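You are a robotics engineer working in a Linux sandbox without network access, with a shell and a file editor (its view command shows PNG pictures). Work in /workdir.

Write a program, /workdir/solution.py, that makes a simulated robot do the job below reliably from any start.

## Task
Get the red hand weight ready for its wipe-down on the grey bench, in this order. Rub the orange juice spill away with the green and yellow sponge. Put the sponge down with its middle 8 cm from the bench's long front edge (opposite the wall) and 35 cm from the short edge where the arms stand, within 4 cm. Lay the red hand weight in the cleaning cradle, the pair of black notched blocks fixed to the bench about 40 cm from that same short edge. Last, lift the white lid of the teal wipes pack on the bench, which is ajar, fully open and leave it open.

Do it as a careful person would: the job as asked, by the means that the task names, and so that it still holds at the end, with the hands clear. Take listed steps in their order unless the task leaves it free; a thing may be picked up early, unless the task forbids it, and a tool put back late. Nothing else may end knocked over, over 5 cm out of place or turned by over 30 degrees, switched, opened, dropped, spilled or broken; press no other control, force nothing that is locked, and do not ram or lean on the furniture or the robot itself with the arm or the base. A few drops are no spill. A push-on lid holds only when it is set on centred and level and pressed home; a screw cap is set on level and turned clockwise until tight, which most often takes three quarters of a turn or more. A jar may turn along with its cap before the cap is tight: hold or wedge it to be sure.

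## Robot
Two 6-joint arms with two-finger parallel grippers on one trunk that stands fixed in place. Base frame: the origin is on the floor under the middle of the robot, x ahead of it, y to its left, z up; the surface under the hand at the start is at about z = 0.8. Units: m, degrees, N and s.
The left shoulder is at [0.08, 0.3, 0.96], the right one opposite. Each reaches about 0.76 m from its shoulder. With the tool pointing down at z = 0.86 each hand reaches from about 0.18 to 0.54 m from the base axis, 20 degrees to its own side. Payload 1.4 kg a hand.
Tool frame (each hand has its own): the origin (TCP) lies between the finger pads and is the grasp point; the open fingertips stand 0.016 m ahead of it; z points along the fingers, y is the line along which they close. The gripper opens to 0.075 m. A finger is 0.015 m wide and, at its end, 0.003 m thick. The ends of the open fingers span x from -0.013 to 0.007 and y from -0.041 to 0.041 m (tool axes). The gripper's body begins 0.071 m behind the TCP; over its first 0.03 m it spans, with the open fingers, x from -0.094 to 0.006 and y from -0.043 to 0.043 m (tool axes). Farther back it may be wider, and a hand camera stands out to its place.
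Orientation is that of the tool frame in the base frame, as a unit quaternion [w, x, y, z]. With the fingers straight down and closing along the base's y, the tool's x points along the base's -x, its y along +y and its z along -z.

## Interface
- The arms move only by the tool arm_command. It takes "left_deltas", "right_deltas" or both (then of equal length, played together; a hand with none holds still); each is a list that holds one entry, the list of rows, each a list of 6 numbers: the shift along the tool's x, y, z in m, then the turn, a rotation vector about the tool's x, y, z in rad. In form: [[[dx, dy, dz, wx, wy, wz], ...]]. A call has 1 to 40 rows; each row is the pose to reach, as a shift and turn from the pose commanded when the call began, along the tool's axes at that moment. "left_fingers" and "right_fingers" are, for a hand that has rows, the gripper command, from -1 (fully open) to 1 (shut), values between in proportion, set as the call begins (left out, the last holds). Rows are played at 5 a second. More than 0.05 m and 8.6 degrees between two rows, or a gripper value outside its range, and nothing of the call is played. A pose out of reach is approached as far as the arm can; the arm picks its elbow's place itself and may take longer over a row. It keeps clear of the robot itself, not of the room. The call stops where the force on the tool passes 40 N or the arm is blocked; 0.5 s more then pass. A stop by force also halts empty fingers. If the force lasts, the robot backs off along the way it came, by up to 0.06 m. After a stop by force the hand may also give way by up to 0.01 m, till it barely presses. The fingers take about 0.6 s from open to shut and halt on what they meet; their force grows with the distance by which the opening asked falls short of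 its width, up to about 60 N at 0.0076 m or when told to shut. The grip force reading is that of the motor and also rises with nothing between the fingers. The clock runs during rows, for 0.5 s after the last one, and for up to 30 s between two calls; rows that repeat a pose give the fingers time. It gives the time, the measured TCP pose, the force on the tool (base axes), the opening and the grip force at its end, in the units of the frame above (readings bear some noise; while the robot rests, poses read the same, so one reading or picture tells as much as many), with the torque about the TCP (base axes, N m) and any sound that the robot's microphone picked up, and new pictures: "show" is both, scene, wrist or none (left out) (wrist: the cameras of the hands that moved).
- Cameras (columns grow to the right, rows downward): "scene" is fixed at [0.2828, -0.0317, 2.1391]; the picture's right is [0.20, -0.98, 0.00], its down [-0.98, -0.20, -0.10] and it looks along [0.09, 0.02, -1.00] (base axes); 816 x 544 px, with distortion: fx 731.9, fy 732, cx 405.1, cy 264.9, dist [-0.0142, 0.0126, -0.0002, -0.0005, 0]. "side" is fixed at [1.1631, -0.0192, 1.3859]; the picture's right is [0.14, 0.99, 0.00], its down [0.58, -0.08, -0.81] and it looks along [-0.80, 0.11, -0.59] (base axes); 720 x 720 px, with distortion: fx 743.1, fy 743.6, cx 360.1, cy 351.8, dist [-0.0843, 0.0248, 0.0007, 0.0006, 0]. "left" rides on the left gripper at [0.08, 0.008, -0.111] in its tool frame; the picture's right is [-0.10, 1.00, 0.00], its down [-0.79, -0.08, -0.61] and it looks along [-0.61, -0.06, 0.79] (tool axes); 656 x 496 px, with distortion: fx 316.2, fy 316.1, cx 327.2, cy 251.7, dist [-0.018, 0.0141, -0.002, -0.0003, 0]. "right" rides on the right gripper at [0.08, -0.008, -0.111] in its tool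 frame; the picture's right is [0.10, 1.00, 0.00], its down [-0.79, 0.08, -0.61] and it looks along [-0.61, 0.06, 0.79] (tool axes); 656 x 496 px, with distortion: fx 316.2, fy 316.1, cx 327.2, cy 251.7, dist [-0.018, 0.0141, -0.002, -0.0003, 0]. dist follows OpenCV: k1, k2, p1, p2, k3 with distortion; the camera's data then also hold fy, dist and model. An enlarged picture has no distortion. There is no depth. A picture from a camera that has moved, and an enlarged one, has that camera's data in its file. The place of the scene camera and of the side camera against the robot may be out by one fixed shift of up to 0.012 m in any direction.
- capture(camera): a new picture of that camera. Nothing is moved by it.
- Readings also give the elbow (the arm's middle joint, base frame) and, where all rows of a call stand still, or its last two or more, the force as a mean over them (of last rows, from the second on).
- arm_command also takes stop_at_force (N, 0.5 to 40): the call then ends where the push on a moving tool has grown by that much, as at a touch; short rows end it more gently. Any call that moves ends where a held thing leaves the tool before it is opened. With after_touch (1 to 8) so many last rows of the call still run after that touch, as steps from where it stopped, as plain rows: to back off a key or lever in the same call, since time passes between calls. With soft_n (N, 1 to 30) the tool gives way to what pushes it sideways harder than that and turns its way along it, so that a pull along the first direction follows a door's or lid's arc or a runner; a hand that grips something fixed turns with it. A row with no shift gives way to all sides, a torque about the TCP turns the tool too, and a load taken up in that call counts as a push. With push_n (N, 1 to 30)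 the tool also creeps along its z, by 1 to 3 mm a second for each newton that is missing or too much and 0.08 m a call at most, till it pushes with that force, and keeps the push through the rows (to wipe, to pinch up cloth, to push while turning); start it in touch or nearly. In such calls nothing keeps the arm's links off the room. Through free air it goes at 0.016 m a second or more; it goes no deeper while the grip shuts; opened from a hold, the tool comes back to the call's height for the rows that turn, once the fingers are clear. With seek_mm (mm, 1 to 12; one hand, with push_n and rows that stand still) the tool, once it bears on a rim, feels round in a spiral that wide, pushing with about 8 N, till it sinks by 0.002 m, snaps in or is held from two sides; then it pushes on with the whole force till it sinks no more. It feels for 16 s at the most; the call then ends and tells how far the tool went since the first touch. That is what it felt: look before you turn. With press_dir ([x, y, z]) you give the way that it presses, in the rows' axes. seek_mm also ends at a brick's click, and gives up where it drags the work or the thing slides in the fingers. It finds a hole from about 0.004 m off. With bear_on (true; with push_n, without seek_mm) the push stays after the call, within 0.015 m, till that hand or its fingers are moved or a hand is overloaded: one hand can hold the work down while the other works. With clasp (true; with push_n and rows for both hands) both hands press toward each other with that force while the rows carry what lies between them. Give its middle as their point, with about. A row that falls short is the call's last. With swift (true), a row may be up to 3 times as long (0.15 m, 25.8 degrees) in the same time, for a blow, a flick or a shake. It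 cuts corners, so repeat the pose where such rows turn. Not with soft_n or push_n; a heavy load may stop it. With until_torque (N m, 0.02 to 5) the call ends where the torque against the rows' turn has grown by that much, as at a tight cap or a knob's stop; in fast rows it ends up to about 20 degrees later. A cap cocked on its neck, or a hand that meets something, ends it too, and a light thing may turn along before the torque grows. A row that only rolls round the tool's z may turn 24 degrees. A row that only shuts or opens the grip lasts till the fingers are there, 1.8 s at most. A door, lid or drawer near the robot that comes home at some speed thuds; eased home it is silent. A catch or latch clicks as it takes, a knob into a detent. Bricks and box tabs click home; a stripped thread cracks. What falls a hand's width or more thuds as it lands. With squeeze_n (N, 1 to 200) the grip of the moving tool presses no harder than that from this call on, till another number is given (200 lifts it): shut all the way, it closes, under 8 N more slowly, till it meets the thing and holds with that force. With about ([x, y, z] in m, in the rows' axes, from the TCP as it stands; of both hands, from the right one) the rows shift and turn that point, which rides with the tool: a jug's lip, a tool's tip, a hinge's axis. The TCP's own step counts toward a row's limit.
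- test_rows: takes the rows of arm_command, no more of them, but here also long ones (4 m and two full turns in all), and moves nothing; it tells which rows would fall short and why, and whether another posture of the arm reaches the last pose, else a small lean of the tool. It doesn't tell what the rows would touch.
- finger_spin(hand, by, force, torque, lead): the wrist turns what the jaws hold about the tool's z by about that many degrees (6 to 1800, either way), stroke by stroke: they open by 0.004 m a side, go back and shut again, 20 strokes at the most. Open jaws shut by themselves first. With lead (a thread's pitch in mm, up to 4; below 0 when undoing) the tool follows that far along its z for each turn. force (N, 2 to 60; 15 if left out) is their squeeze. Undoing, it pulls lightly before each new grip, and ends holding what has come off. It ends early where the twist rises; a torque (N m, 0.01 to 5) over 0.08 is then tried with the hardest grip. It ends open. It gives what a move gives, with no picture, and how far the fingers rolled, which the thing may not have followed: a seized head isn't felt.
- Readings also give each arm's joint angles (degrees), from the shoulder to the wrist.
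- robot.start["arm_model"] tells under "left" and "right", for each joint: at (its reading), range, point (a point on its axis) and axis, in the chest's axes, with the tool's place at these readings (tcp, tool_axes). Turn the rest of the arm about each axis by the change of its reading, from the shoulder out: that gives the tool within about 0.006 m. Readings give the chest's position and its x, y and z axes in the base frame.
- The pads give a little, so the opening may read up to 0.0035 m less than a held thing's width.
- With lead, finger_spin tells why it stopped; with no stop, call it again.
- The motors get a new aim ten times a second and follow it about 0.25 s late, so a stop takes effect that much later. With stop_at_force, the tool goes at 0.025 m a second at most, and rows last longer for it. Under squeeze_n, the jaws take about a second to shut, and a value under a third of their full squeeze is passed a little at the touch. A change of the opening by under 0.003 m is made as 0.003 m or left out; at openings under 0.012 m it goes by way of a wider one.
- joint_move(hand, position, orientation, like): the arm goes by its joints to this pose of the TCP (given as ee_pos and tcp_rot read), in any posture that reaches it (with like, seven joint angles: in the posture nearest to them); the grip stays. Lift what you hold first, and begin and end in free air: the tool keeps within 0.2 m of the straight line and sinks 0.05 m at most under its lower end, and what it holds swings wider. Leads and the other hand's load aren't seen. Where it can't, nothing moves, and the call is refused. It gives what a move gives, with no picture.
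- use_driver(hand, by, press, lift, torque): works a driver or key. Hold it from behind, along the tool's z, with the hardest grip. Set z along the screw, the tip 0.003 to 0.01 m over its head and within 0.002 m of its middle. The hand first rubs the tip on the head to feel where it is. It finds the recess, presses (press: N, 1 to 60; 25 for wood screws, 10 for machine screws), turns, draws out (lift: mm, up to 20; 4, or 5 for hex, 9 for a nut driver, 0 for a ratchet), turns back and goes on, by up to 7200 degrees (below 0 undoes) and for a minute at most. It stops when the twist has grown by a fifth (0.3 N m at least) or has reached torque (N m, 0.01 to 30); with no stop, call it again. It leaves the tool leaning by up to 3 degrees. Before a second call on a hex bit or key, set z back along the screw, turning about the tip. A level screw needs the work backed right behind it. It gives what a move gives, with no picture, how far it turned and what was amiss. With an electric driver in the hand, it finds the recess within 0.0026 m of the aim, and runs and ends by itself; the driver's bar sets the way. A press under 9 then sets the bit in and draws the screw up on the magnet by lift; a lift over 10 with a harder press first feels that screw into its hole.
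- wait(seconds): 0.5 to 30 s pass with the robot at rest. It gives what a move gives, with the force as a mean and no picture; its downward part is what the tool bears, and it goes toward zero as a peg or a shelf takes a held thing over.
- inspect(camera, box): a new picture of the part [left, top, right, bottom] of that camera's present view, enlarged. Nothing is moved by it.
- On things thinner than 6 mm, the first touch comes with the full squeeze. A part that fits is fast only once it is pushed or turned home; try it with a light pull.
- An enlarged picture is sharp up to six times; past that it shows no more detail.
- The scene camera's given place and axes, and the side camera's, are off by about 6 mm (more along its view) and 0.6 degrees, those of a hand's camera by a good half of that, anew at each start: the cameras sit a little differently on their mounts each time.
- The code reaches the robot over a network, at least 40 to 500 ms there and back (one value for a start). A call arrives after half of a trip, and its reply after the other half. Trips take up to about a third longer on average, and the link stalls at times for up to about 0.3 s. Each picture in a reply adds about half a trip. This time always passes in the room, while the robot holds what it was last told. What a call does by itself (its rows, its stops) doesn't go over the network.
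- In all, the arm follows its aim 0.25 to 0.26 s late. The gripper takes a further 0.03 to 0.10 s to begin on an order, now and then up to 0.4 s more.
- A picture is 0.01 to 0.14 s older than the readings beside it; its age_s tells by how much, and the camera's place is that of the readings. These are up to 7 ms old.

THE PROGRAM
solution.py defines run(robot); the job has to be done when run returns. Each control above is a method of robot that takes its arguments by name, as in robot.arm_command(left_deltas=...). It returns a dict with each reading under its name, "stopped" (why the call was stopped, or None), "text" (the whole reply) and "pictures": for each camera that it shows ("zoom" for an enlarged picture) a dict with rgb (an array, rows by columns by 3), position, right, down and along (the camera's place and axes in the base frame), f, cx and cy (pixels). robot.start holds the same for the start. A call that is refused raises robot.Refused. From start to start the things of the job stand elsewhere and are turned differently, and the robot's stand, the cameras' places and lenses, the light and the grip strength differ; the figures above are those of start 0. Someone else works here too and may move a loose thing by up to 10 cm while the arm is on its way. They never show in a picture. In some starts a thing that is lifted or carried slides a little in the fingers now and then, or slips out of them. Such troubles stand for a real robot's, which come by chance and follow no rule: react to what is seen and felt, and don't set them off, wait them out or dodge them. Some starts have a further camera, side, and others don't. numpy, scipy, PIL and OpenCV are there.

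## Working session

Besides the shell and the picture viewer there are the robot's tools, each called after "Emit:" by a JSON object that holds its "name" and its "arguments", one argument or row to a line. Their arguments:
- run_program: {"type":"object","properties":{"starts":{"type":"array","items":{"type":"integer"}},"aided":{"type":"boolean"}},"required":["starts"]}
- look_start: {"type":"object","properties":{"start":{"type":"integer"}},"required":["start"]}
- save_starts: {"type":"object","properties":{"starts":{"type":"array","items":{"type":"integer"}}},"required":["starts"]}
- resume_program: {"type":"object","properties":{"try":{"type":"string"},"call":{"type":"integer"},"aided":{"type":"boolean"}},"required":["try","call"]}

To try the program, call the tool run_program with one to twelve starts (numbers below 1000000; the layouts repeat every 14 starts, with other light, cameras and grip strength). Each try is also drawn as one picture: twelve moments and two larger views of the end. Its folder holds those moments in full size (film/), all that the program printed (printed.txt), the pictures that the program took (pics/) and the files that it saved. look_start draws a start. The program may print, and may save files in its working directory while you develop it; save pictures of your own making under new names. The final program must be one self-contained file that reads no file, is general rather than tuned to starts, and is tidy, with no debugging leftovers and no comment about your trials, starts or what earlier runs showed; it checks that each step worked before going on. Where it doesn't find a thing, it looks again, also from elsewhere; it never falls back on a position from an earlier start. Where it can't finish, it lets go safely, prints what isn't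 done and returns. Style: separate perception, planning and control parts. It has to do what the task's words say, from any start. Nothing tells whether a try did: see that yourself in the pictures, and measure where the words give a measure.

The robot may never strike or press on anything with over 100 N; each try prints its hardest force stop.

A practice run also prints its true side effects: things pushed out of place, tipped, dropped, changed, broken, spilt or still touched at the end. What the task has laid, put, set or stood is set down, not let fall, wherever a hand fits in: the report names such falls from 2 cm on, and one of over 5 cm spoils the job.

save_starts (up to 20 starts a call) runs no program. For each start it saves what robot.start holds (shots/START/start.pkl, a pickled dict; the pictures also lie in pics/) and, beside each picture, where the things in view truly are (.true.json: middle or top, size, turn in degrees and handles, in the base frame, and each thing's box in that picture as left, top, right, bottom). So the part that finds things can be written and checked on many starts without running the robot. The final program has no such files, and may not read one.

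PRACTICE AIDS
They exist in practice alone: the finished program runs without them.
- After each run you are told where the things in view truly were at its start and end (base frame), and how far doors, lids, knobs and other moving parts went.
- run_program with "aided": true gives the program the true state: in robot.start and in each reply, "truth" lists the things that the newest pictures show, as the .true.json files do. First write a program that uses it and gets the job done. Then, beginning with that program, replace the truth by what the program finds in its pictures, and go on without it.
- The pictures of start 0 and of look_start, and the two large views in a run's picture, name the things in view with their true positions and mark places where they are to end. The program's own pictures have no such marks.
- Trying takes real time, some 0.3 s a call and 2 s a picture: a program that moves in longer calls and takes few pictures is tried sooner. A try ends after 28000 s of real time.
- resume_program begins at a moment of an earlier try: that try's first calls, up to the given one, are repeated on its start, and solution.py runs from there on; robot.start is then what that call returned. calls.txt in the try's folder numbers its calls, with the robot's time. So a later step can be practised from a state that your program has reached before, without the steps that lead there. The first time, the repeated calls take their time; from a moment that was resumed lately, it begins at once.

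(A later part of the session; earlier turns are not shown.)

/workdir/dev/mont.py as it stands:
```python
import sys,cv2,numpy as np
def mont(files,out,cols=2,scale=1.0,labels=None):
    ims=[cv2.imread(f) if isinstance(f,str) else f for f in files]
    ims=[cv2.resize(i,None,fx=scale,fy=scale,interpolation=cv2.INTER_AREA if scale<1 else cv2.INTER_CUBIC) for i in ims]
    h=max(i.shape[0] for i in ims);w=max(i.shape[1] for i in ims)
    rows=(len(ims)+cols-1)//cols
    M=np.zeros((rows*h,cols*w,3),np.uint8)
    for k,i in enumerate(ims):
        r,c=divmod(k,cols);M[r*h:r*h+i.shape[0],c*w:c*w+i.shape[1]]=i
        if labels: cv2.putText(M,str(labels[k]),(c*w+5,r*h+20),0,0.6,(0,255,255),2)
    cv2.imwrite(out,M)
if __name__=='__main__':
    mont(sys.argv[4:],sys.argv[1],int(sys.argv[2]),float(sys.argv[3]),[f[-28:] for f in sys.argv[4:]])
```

View /workdir/dev/m1.png

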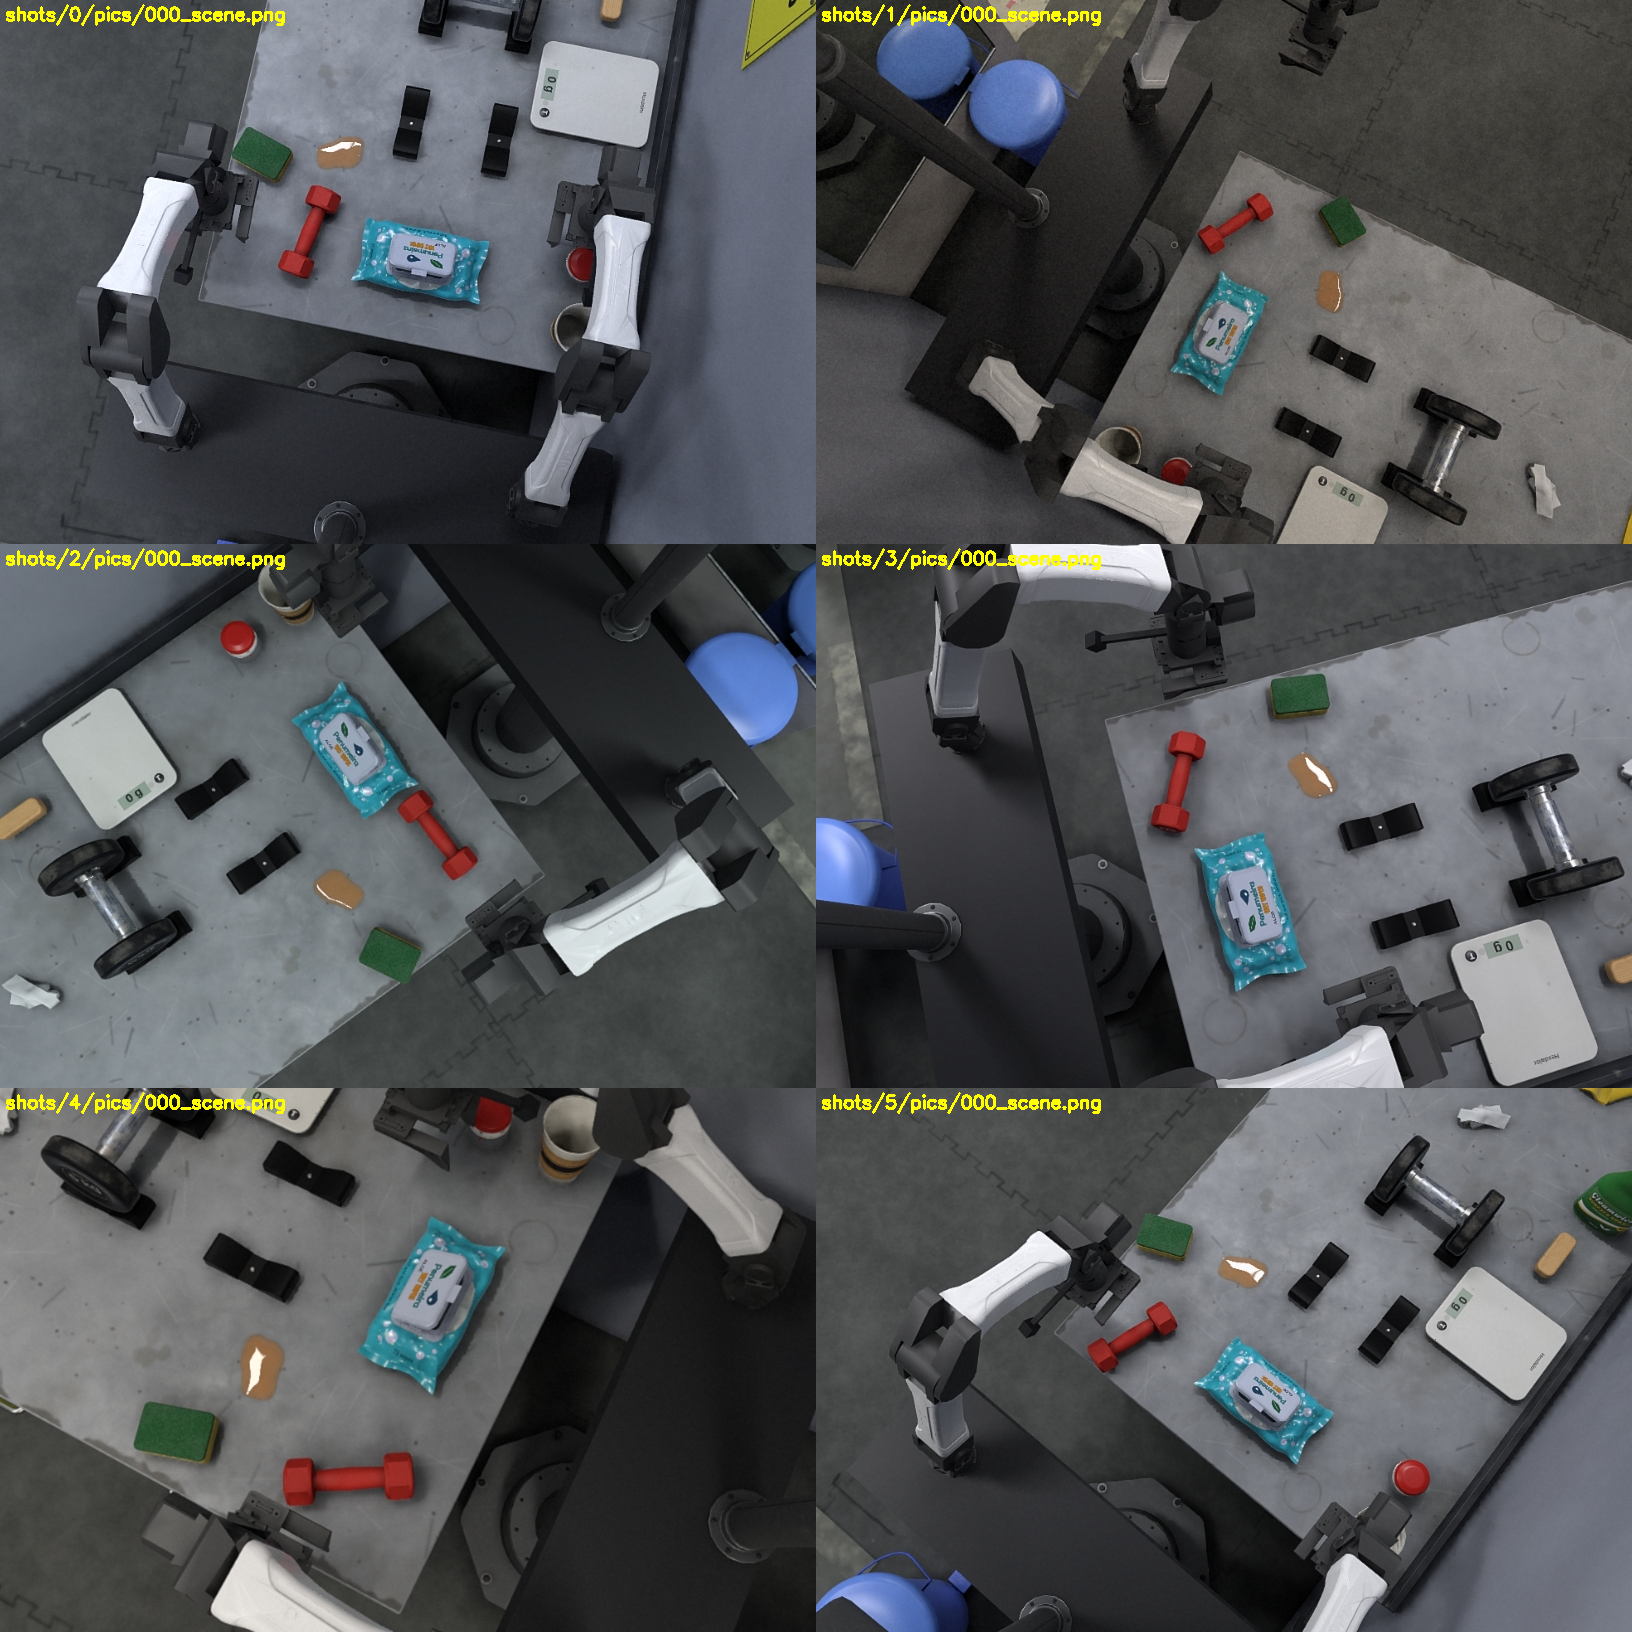

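View /workdir/dev/m2.png

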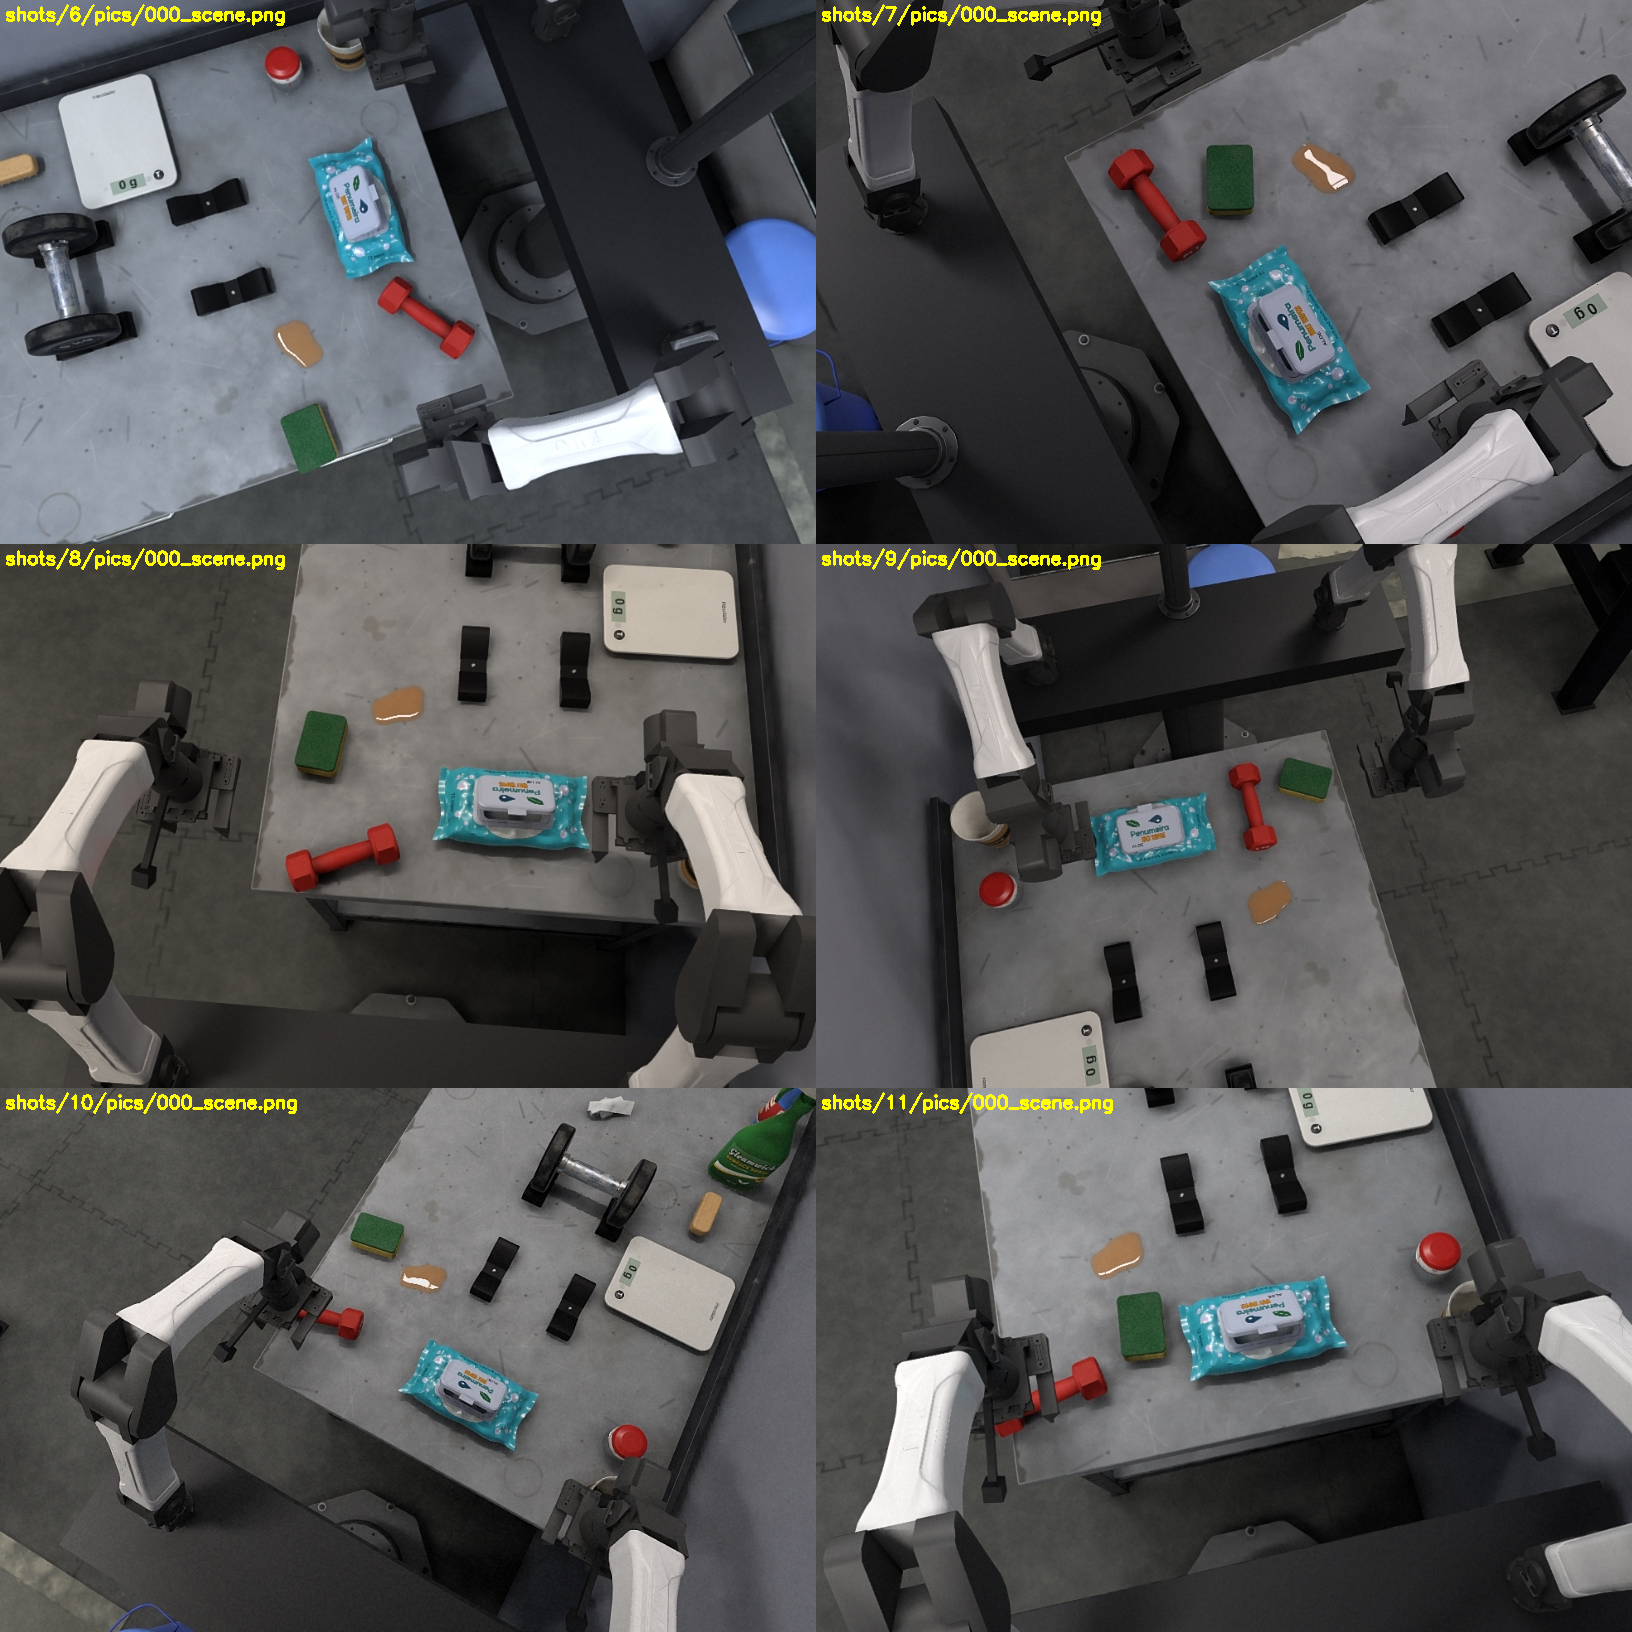

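View /workdir/dev/m3.png

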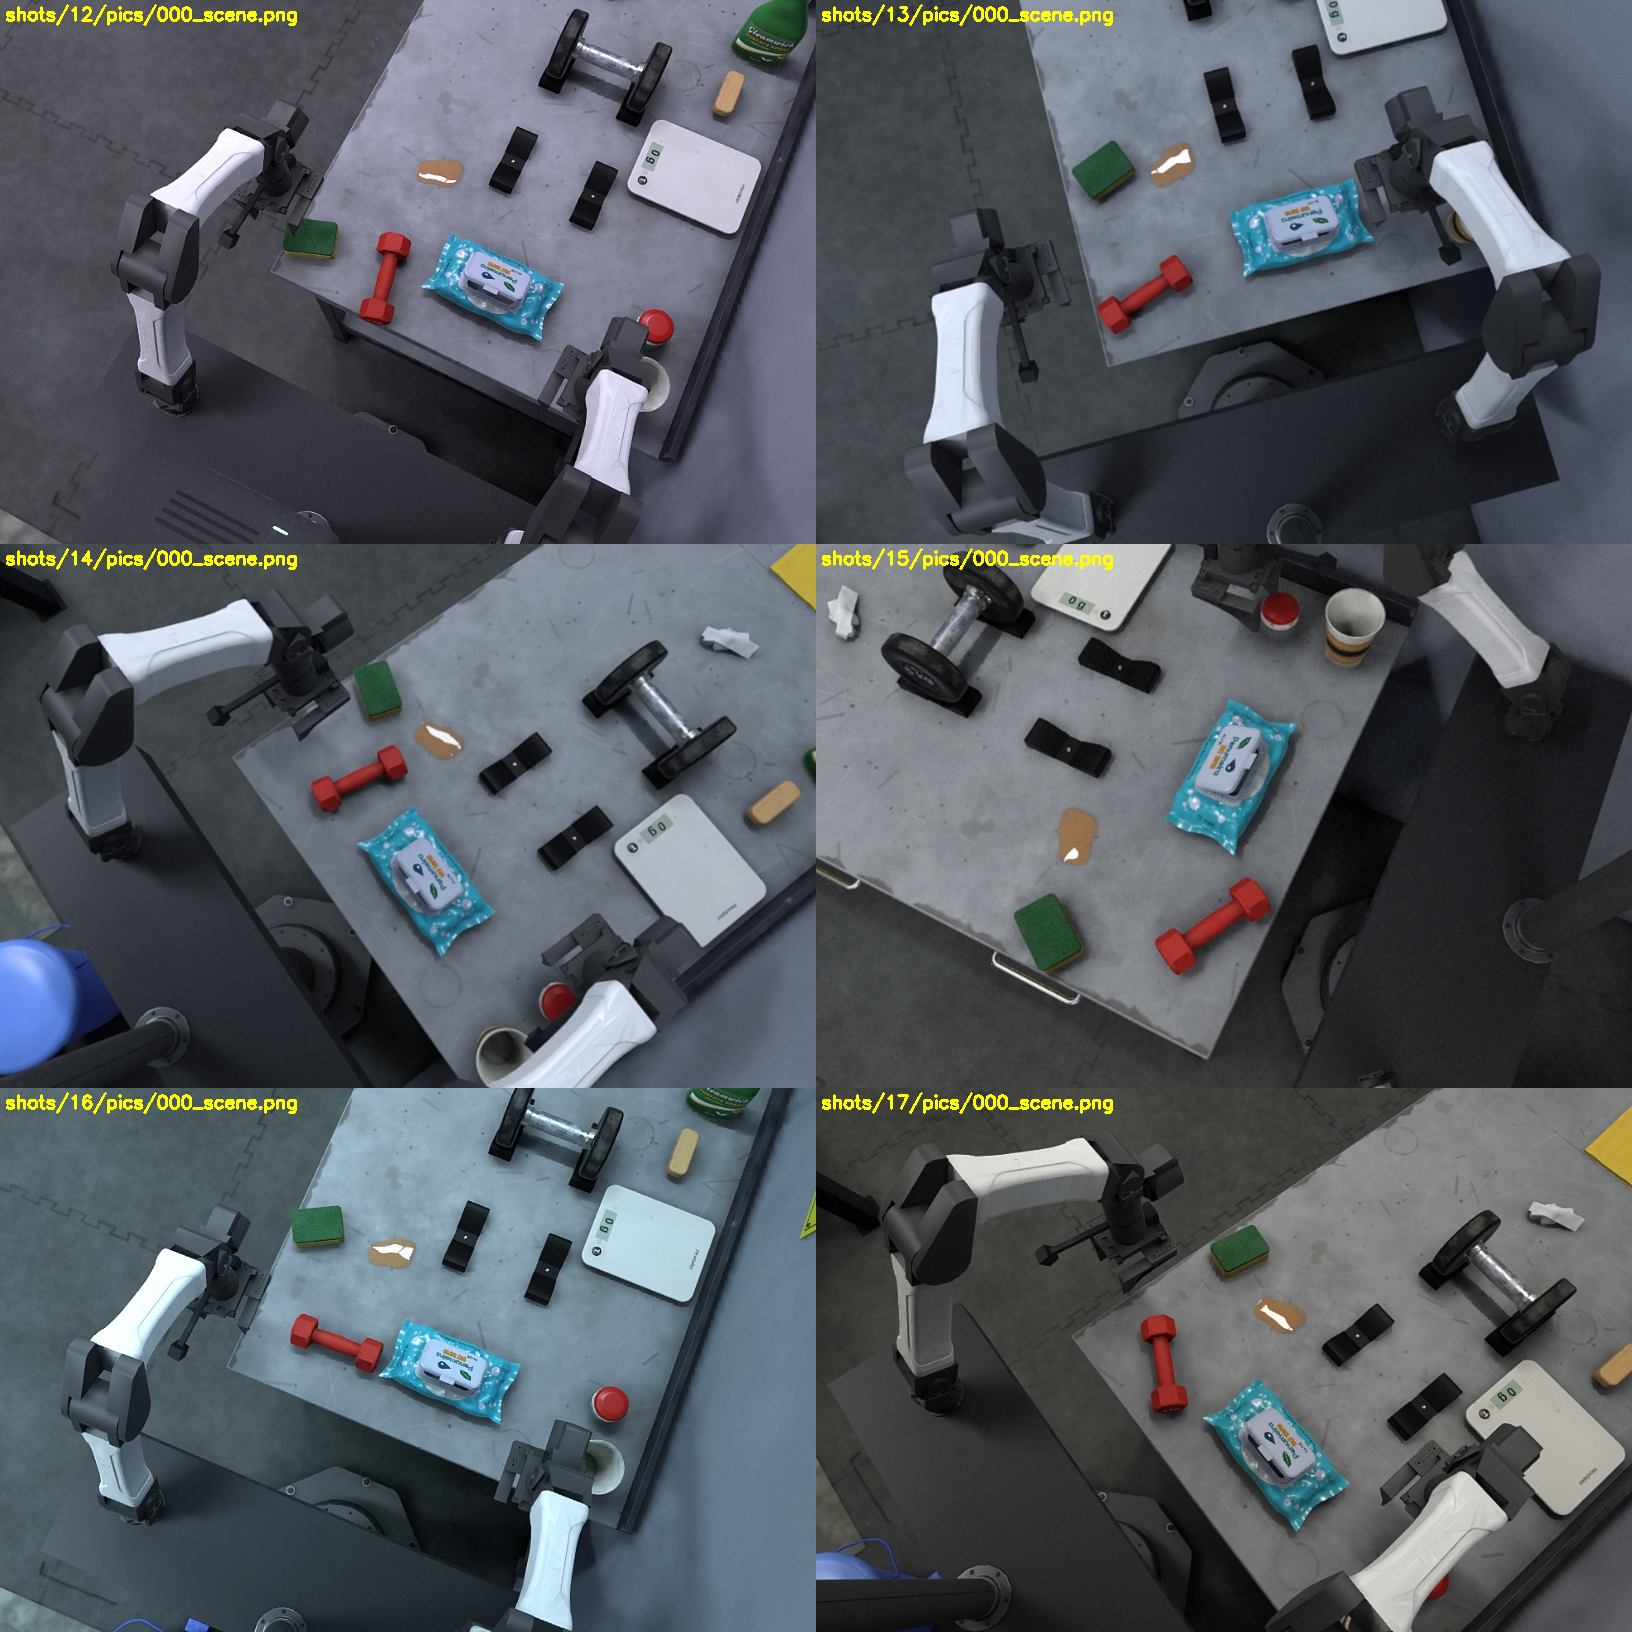

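```bash
cd /workdir; cat > dev/tab.py <<'E'
import pickle,json,glob,sys,os
for k in sorted(int(x) for x in os.listdir('shots')):
    s=pickle.load(open(f'shots/{k}/start.pkl','rb'))
    T={}
    for f in glob.glob(f'shots/{k}/pics/*.true.json'):
        for t in json.load(open(f))['things']: T[t['name']]=t
    print(k,'L',s['left_ee_pos'],'R',s['right_ee_pos'],'chest',s['chest position'], 'cams',list(s['pictures']), s['pictures']['scene']['position'],s['pictures']['scene']['f'], s['pictures']['side']['position'] if 'side' in s['pictures'] else '')
    for n in ['sponge','hand weight','right cleaning cradle','bench wipes pack lid','wipes pack','kitchen scale']:
        if n in T: print('    ',n,{a:b for a,b in T[n].items() if a not in('name','box','moves','tilt','size','corners')})
print(set(T))
E
python3 dev/tab.py
```

```text
0 L [0.3984, 0.3002, 0.888] R [0.4973, -0.3004, 0.8872] chest [-0.0, -0.0001, 0.9598] cams ['scene', 'right', 'left', 'side'] [ 0.2828 -0.0317  2.1391] 731.9 [ 1.1631 -0.0192  1.3859]
     sponge {'centre': [0.564, 0.278, 0.816], 'top_z': 0.832}
     hand weight {'centre': [0.441, 0.162, 0.826], 'yaw': -100.0, 'foot_top_z': [0.8, 0.852]}
     right cleaning cradle {'top': [0.68, -0.06, 0.804], 'yaw': 90.0}
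     bench wipes pack lid {'centre': [0.437, -0.045, 0.873], 'handles': [[0.399, -0.045, 0.893]], 'axis': [0.0, 1.0, 0.0], 'pivot': [0.467, -0.045, 0.85], 'now': 30.0, 'shut_open': [0.0, 150.0]}
     wipes pack {'centre': [0.43, -0.045, 0.823], 'yaw': 180.0, 'foot_top_z': [0.8, 0.847]}
     kitchen scale {'centre': [0.8, -0.3, 0.809], 'yaw': 180.0, 'foot_top_z': [0.8, 0.818]}
1 L [0.2905, 0.5709, 0.8878] R [0.4969, -0.3005, 0.8856] chest [0.0001, 0.0, 0.96] cams ['scene', 'right', 'left', 'side'] [ 0.4528 -0.0701  1.8629] 493.4 [ 1.0703 -0.0938  1.5754]
     sponge {'centre': [0.555, 0.287, 0.816], 'top_z': 0.832}
     hand weight {'centre': [0.352, 0.177, 0.826], 'yaw': 151.0, 'foot_top_z': [0.8, 0.852]}
     right cleaning cradle {'top': [0.68, -0.06, 0.804], 'yaw': 90.0}
     bench wipes pack lid {'centre': [0.437, -0.045, 0.873], 'handles': [[0.399, -0.045, 0.893]], 'axis': [0.0, 1.0, 0.0], 'pivot': [0.467, -0.045, 0.85], 'now': 30.0, 'shut_open': [0.0, 150.0]}
     wipes pack {'centre': [0.43, -0.045, 0.823], 'yaw': 180.0, 'foot_top_z': [0.8, 0.847]}
     kitchen scale {'centre': [0.8, -0.3, 0.809], 'yaw': 180.0, 'foot_top_z': [0.8, 0.818]}
2 L [0.3992, 0.3015, 0.8843] R [0.3055, -0.3007, 0.8843] chest [0.0, 0.0002, 0.9599] cams ['scene', 'right', 'left', 'side'] [0.5035 0.1228 1.8126] 550.0 [ 1.1585 -0.1146  1.4871]
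     sponge {'centre': [0.639, 0.237, 0.816], 'top_z': 0.832}
     hand weight {'centre': [0.447, 0.115, 0.826], 'yaw': 2.0, 'foot_top_z': [0.8, 0.852]}
     right cleaning cradle {'top': [0.73, -0.11, 0.804], 'yaw': 90.0}
     bench wipes pack lid {'centre': [0.487, -0.095, 0.873], 'handles': [[0.449, -0.095, 0.893]], 'axis': [0.0, 1.0, 0.0], 'pivot': [0.517, -0.095, 0.85], 'now': 30.0, 'shut_open': [0.0, 150.0]}
     wipes pack {'centre': [0.48, -0.095, 0.823], 'yaw': 180.0, 'foot_top_z': [0.8, 0.847]}
3 L [0.3981, 0.301, 0.8901] R [0.499, -0.2968, 0.8892] chest [-0.0, -0.0, 0.9602] cams ['scene', 'right', 'left', 'side'] [ 0.3551 -0.1519  1.8124] 614.7 [1.0862 0.2334 1.4774]
     sponge {'centre': [0.618, 0.23, 0.816], 'top_z': 0.832}
     hand weight {'centre': [0.376, 0.136, 0.826], 'yaw': -28.0, 'foot_top_z': [0.8, 0.852]}
     right cleaning cradle {'top': [0.68, -0.11, 0.804], 'yaw': 90.0}
     bench wipes pack lid {'centre': [0.437, -0.095, 0.873], 'handles': [[0.399, -0.095, 0.893]], 'axis': [0.0, 1.0, 0.0], 'pivot': [0.467, -0.095, 0.85], 'now': 30.0, 'shut_open': [0.0, 150.0]}
     wipes pack {'centre': [0.43, -0.095, 0.823], 'yaw': 180.0, 'foot_top_z': [0.8, 0.847]}
     kitchen scale {'centre': [0.8, -0.35, 0.809], 'yaw': 180.0, 'foot_top_z': [0.8, 0.818]}
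4 L [0.3984, 0.2995, 0.8848] R [0.4976, -0.3004, 0.8827] chest [0.0, -0.0001, 0.9601] cams ['scene', 'right', 'left', 'side'] [0.3212 0.2225 1.7799] 731.9 [1.1802 0.0462 1.3893]
     sponge {'centre': [0.647, 0.221, 0.816], 'top_z': 0.832}
     hand weight {'centre': [0.416, 0.17, 0.826], 'yaw': -59.0, 'foot_top_z': [0.8, 0.852]}
     right cleaning cradle {'top': [0.68, -0.11, 0.804], 'yaw': 90.0}
     bench wipes pack lid {'centre': [0.437, -0.095, 0.873], 'handles': [[0.399, -0.095, 0.893]], 'axis': [0.0, 1.0, 0.0], 'pivot': [0.467, -0.095, 0.85], 'now': 30.0, 'shut_open': [0.0, 150.0]}
     wipes pack {'centre': [0.43, -0.095, 0.823], 'yaw': 180.0, 'foot_top_z': [0.8, 0.847]}
     kitchen scale {'centre': [0.8, -0.35, 0.809], 'yaw': 180.0, 'foot_top_z': [0.8, 0.818]}
5 L [0.3964, 0.2974, 0.8862] R [0.3068, -0.3004, 0.885] chest [0.0001, -0.0, 0.96] cams ['scene', 'right', 'left', 'side'] [ 0.2793 -0.1035  2.1443] 731.9 [1.4347 0.0295 1.6915]
     sponge {'centre': [0.603, 0.294, 0.816], 'top_z': 0.832}
     hand weight {'centre': [0.416, 0.213, 0.826], 'yaw': -108.0, 'foot_top_z': [0.8, 0.852]}
     right cleaning cradle {'top': [0.73, -0.06, 0.804], 'yaw': 90.0}
     bench wipes pack lid {'centre': [0.487, -0.045, 0.873], 'handles': [[0.449, -0.045, 0.893]], 'axis': [0.0, 1.0, 0.0], 'pivot': [0.517, -0.045, 0.85], 'now': 30.0, 'shut_open': [0.0, 150.0]}
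     wipes pack {'centre': [0.48, -0.045, 0.823], 'yaw': 180.0, 'foot_top_z': [0.8, 0.847]}
6 L [0.3979, 0.3026, 0.8865] R [0.3066, -0.2985, 0.8843] chest [-0.0, -0.0, 0.9598] cams ['scene', 'right', 'left', 'side'] [0.4924 0.1746 1.8111] 588.5 [1.0583 0.0649 1.606 ]
     sponge {'centre': [0.673, 0.244, 0.816], 'top_z': 0.832}
     hand weight {'centre': [0.431, 0.118, 0.826], 'yaw': 36.0, 'foot_top_z': [0.8, 0.852]}
     right cleaning cradle {'top': [0.73, -0.11, 0.804], 'yaw': 90.0}
     bench wipes pack lid {'centre': [0.487, -0.095, 0.873], 'handles': [[0.449, -0.095, 0.893]], 'axis': [0.0, 1.0, 0.0], 'pivot': [0.517, -0.095, 0.85], 'now': 30.0, 'shut_open': [0.0, 150.0]}
     wipes pack {'centre': [0.48, -0.095, 0.823], 'yaw': 180.0, 'foot_top_z': [0.8, 0.847]}
7 L [0.3959, 0.3027, 0.8861] R [0.4979, -0.301, 0.8829] chest [0.0, 0.0001, 0.96] cams ['scene', 'right', 'left', 'side'] [ 0.2959 -0.1564  1.8098] 731.9 [0.8296 0.3928 1.6255]
     sponge {'centre': [0.47, 0.136, 0.816], 'top_z': 0.832}
     hand weight {'centre': [0.362, 0.151, 0.826], 'yaw': -174.0, 'foot_top_z': [0.8, 0.852]}
     right cleaning cradle {'top': [0.68, -0.11, 0.804], 'yaw': 90.0}
     bench wipes pack lid {'centre': [0.437, -0.095, 0.873], 'handles': [[0.399, -0.095, 0.893]], 'axis': [0.0, 1.0, 0.0], 'pivot': [0.467, -0.095, 0.85], 'now': 30.0, 'shut_open': [0.0, 150.0]}
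     wipes pack {'centre': [0.43, -0.095, 0.823], 'yaw': 180.0, 'foot_top_z': [0.8, 0.847]}
     kitchen scale {'centre': [0.8, -0.35, 0.809], 'yaw': 180.0, 'foot_top_z': [0.8, 0.818]}
8 L [0.3939, 0.3012, 0.8909] R [0.3967, -0.2995, 0.8843] chest [0.0001, -0.0001, 0.9599] cams ['scene', 'right', 'left', 'side'] [ 0.1505 -0.0202  1.8161] 681.1 [ 1.1866 -0.2394  1.4487]
     sponge {'centre': [0.567, 0.156, 0.816], 'top_z': 0.832}
     hand weight {'centre': [0.384, 0.102, 0.826], 'yaw': 23.0, 'foot_top_z': [0.8, 0.852]}
     right cleaning cradle {'top': [0.73, -0.16, 0.804], 'yaw': 90.0}
     bench wipes pack lid {'centre': [0.487, -0.145, 0.873], 'handles': [[0.449, -0.145, 0.893]], 'axis': [0.0, 1.0, 0.0], 'pivot': [0.517, -0.145, 0.85], 'now': 30.0, 'shut_open': [0.0, 150.0]}
     wipes pack {'centre': [0.48, -0.145, 0.823], 'yaw': 180.0, 'foot_top_z': [0.8, 0.847]}
9 L [0.3967, 0.3003, 0.8855] R [0.3968, -0.2989, 0.8847] chest [-0.0001, 0.0001, 0.9599] cams ['scene', 'right', 'left', 'side'] [ 0.7341 -0.0709  1.8009] 532.3 [1.4401 0.3988 2.1979]
     sponge {'centre': [0.386, 0.164, 0.816], 'top_z': 0.832}
     hand weight {'centre': [0.42, 0.05, 0.826], 'yaw': 90.0, 'foot_top_z': [0.8, 0.852]}
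     right cleaning cradle {'top': [0.68, -0.16, 0.804], 'yaw': 90.0}
     bench wipes pack lid {'centre': [0.437, -0.145, 0.873], 'handles': [[0.399, -0.145, 0.893]], 'axis': [0.0, 1.0, 0.0], 'pivot': [0.467, -0.145, 0.85], 'now': 30.0, 'shut_open': [0.0, 150.0]}
     wipes pack {'centre': [0.43, -0.145, 0.823], 'yaw': 180.0, 'foot_top_z': [0.8, 0.847]}
     kitchen scale {'centre': [0.8, -0.4, 0.809], 'yaw': 180.0, 'foot_top_z': [0.8, 0.818]}
10 L [0.3976, 0.2995, 0.8856] R [0.3082, -0.2994, 0.8846] chest [0.0001, -0.0001, 0.96] cams ['scene', 'right', 'left', 'side'] [ 0.2674 -0.0281  1.7744] 529.9 [1.0431 0.2919 1.5492]
     sponge {'centre': [0.68, 0.262, 0.816], 'top_z': 0.832}
     hand weight {'centre': [0.476, 0.274, 0.826], 'yaw': 13.0, 'foot_top_z': [0.8, 0.852]}
     right cleaning cradle {'top': [0.73, -0.06, 0.804], 'yaw': 90.0}
     bench wipes pack lid {'centre': [0.487, -0.045, 0.873], 'handles': [[0.449, -0.045, 0.893]], 'axis': [0.0, 1.0, 0.0], 'pivot': [0.517, -0.045, 0.85], 'now': 30.0, 'shut_open': [0.0, 150.0]}
     wipes pack {'centre': [0.48, -0.045, 0.823], 'yaw': 180.0, 'foot_top_z': [0.8, 0.847]}
11 L [0.3963, 0.3008, 0.8905] R [0.3059, -0.2982, 0.8843] chest [-0.0, -0.0001, 0.96] cams ['scene', 'right', 'left', 'side'] [0.1743 0.0787 1.7475] 662.4 [0.9867 0.2744 1.6065]
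     sponge {'centre': [0.52, 0.125, 0.816], 'top_z': 0.832}
     hand weight {'centre': [0.442, 0.274, 0.826], 'yaw': -168.0, 'foot_top_z': [0.8, 0.852]}
     right cleaning cradle {'top': [0.73, -0.06, 0.804], 'yaw': 90.0}
     bench wipes pack lid {'centre': [0.487, -0.045, 0.873], 'handles': [[0.449, -0.045, 0.893]], 'axis': [0.0, 1.0, 0.0], 'pivot': [0.517, -0.045, 0.85], 'now': 30.0, 'shut_open': [0.0, 150.0]}
     wipes pack {'centre': [0.48, -0.045, 0.823], 'yaw': 180.0, 'foot_top_z': [0.8, 0.847]}
12 L [0.3973, 0.3008, 0.8853] R [0.3073, -0.2982, 0.8844] chest [-0.0, 0.0002, 0.9599] cams ['scene', 'right', 'left', 'side'] [ 0.1033 -0.1217  2.1221] 731.9 [ 1.1912 -0.1225  1.4371]
     sponge {'centre': [0.416, 0.246, 0.816], 'top_z': 0.832}
     hand weight {'centre': [0.406, 0.086, 0.826], 'yaw': -78.0, 'foot_top_z': [0.8, 0.852]}
     right cleaning cradle {'top': [0.73, -0.11, 0.804], 'yaw': 90.0}
     bench wipes pack lid {'centre': [0.487, -0.095, 0.873], 'handles': [[0.449, -0.095, 0.893]], 'axis': [0.0, 1.0, 0.0], 'pivot': [0.517, -0.095, 0.85], 'now': 30.0, 'shut_open': [0.0, 150.0]}
     wipes pack {'centre': [0.48, -0.095, 0.823], 'yaw': 180.0, 'foot_top_z': [0.8, 0.847]}
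13 L [0.396, 0.301, 0.8855] R [0.3978, -0.2997, 0.8846] chest [-0.0003, -0.0, 0.96] cams ['scene', 'right', 'left', 'side'] [0.2994 0.0292 1.8431] 593.5 [ 0.9715 -0.1292  1.6631]
     sponge {'centre': [0.616, 0.161, 0.816], 'top_z': 0.832}
     hand weight {'centre': [0.385, 0.142, 0.826], 'yaw': -161.0, 'foot_top_z': [0.8, 0.852]}
     right cleaning cradle {'top': [0.68, -0.16, 0.804], 'yaw': 90.0}
     bench wipes pack lid {'centre': [0.437, -0.145, 0.873], 'handles': [[0.399, -0.145, 0.893]], 'axis': [0.0, 1.0, 0.0], 'pivot': [0.467, -0.145, 0.85], 'now': 30.0, 'shut_open': [0.0, 150.0]}
     wipes pack {'centre': [0.43, -0.145, 0.823], 'yaw': 180.0, 'foot_top_z': [0.8, 0.847]}
     kitchen scale {'centre': [0.8, -0.4, 0.809], 'yaw': 180.0, 'foot_top_z': [0.8, 0.818]}
14 L [0.3984, 0.3005, 0.8877] R [0.497, -0.2991, 0.8878] chest [0.0001, -0.0, 0.96] cams ['scene', 'right', 'left', 'side'] [ 0.3532 -0.0887  1.7901] 573.2 [ 0.9247 -0.2396  1.6004]
     sponge {'centre': [0.564, 0.278, 0.816], 'top_z': 0.832}
     hand weight {'centre': [0.441, 0.162, 0.826], 'yaw': -100.0, 'foot_top_z': [0.8, 0.852]}
     right cleaning cradle {'top': [0.68, -0.06, 0.804], 'yaw': 90.0}
     bench wipes pack lid {'centre': [0.437, -0.045, 0.873], 'handles': [[0.399, -0.045, 0.893]], 'axis': [0.0, 1.0, 0.0], 'pivot': [0.467, -0.045, 0.85], 'now': 30.0, 'shut_open': [0.0, 150.0]}
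     wipes pack {'centre': [0.43, -0.045, 0.823], 'yaw': 180.0, 'foot_top_z': [0.8, 0.847]}
     kitchen scale {'centre': [0.8, -0.3, 0.809], 'yaw': 180.0, 'foot_top_z': [0.8, 0.818]}
15 L [0.291, 0.571, 0.8897] R [0.4968, -0.2986, 0.8859] chest [0.0, 0.0001, 0.96] cams ['scene', 'right', 'left', 'side'] [0.2425 0.3628 1.8397] 731.9 [1.0293 0.5819 1.4908]
     sponge {'centre': [0.555, 0.287, 0.816], 'top_z': 0.832}
     hand weight {'centre': [0.352, 0.177, 0.826], 'yaw': 151.0, 'foot_top_z': [0.8, 0.852]}
     right cleaning cradle {'top': [0.68, -0.06, 0.804], 'yaw': 90.0}
     bench wipes pack lid {'centre': [0.437, -0.045, 0.873], 'handles': [[0.399, -0.045, 0.893]], 'axis': [0.0, 1.0, 0.0], 'pivot': [0.467, -0.045, 0.85], 'now': 30.0, 'shut_open': [0.0, 150.0]}
     wipes pack {'centre': [0.43, -0.045, 0.823], 'yaw': 180.0, 'foot_top_z': [0.8, 0.847]}
     kitchen scale {'centre': [0.8, -0.3, 0.809], 'yaw': 180.0, 'foot_top_z': [0.8, 0.818]}
16 L [0.3987, 0.3026, 0.8854] R [0.306, -0.2985, 0.8844] chest [0.0, 0.0001, 0.96] cams ['scene', 'right', 'left', 'side'] [ 0.2745 -0.0767  2.1492] 731.9 [ 1.1106 -0.3051  1.4689]
     sponge {'centre': [0.639, 0.237, 0.816], 'top_z': 0.832}
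     hand weight {'centre': [0.447, 0.115, 0.826], 'yaw': 2.0, 'foot_top_z': [0.8, 0.852]}
     right cleaning cradle {'top': [0.73, -0.11, 0.804], 'yaw': 90.0}
     bench wipes pack lid {'centre': [0.487, -0.095, 0.873], 'handles': [[0.449, -0.095, 0.893]], 'axis': [0.0, 1.0, 0.0], 'pivot': [0.517, -0.095, 0.85], 'now': 30.0, 'shut_open': [0.0, 150.0]}
     wipes pack {'centre': [0.48, -0.095, 0.823], 'yaw': 180.0, 'foot_top_z': [0.8, 0.847]}
17 L [0.3982, 0.3, 0.8903] R [0.4989, -0.2995, 0.8888] chest [0.0, -0.0, 0.9601] cams ['scene', 'right', 'left', 'side'] [ 0.2448 -0.1925  1.7848] 596.8 [0.7317 0.3948 1.6715]
     sponge {'centre': [0.618, 0.23, 0.816], 'top_z': 0.832}
     hand weight {'centre': [0.376, 0.136, 0.826], 'yaw': -28.0, 'foot_top_z': [0.8, 0.852]}
     right cleaning cradle {'top': [0.68, -0.11, 0.804], 'yaw': 90.0}
     bench wipes pack lid {'centre': [0.437, -0.095, 0.873], 'handles': [[0.399, -0.095, 0.893]], 'axis': [0.0, 1.0, 0.0], 'pivot': [0.467, -0.095, 0.85], 'now': 30.0, 'shut_open': [0.0, 150.0]}
     wipes pack {'centre': [0.43, -0.095, 0.823], 'yaw': 180.0, 'foot_top_z': [0.8, 0.847]}
     kitchen scale {'centre': [0.8, -0.35, 0.809], 'yaw': 180.0, 'foot_top_z': [0.8, 0.818]}
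18 L [0.3986, 0.2996, 0.8844] R [0.4976, -0.2995, 0.8826] chest [-0.0001, 0.0, 0.9599] cams ['scene', 'right', 'left', 'side'] [ 0.3707 -0.0585  1.815 ] 559.2 [ 1.0696 -0.2555  1.4852]
     sponge {'centre': [0.647, 0.221, 0.816], 'top_z': 0.832}
     hand weight {'centre': [0.416, 0.17, 0.826], 'yaw': -59.0, 'foot_top_z': [0.8, 0.852]}
     right cleaning cradle {'top': [0.68, -0.11, 0.804], 'yaw': 90.0}
     bench wipes pack lid {'centre': [0.437, -0.095, 0.873], 'handles': [[0.399, -0.095, 0.893]], 'axis': [0.0, 1.0, 0.0], 'pivot': [0.467, -0.095, 0.85], 'now': 30.0, 'shut_open': [0.0, 150.0]}
     wipes pack {'centre': [0.43, -0.095, 0.823], 'yaw': 180.0, 'foot_top_z': [0.8, 0.847]}
     kitchen scale {'centre': [0.8, -0.35, 0.809], 'yaw': 180.0, 'foot_top_z': [0.8, 0.818]}
19 L [0.3964, 0.2975, 0.8858] R [0.3069, -0.3004, 0.8844] chest [0.0002, -0.0, 0.9602] cams ['scene', 'right', 'left', 'side'] [ 0.4314 -0.0321  1.8152] 717.6 [ 1.4454 -0.1622  1.6518]
     sponge {'centre': [0.603, 0.294, 0.816], 'top_z': 0.832}
     hand weight {'centre': [0.416, 0.213, 0.826], 'yaw': -108.0, 'foot_top_z': [0.8, 0.852]}
     right cleaning cradle {'top': [0.73, -0.06, 0.804], 'yaw': 90.0}
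     bench wipes pack lid {'centre': [0.487, -0.045, 0.873], 'handles': [[0.449, -0.045, 0.893]], 'axis': [0.0, 1.0, 0.0], 'pivot': [0.517, -0.045, 0.85], 'now': 30.0, 'shut_open': [0.0, 150.0]}
     wipes pack {'centre': [0.48, -0.045, 0.823], 'yaw': 180.0, 'foot_top_z': [0.8, 0.847]}
{'kitchen timer', 'bench wipes pack lid', 'paper cup', 'dial', 'wet wipe', 'wipes pack', 'right bench drawer', 'sponge', 'right cleaning cradle', 'hand weight'}
```

```bash
cd /workdir; python3 dev/mont.py dev/m1.png 3 0.8 shots/{1,2,3,4,5,7,9,10,11}/pics/000_side.png;python3 dev/mont.py dev/m2.png 3 0.85 shots/{1,2,5,7,8,9,10,11,12}/pics/000_left.png
```

```text
(no output)
```

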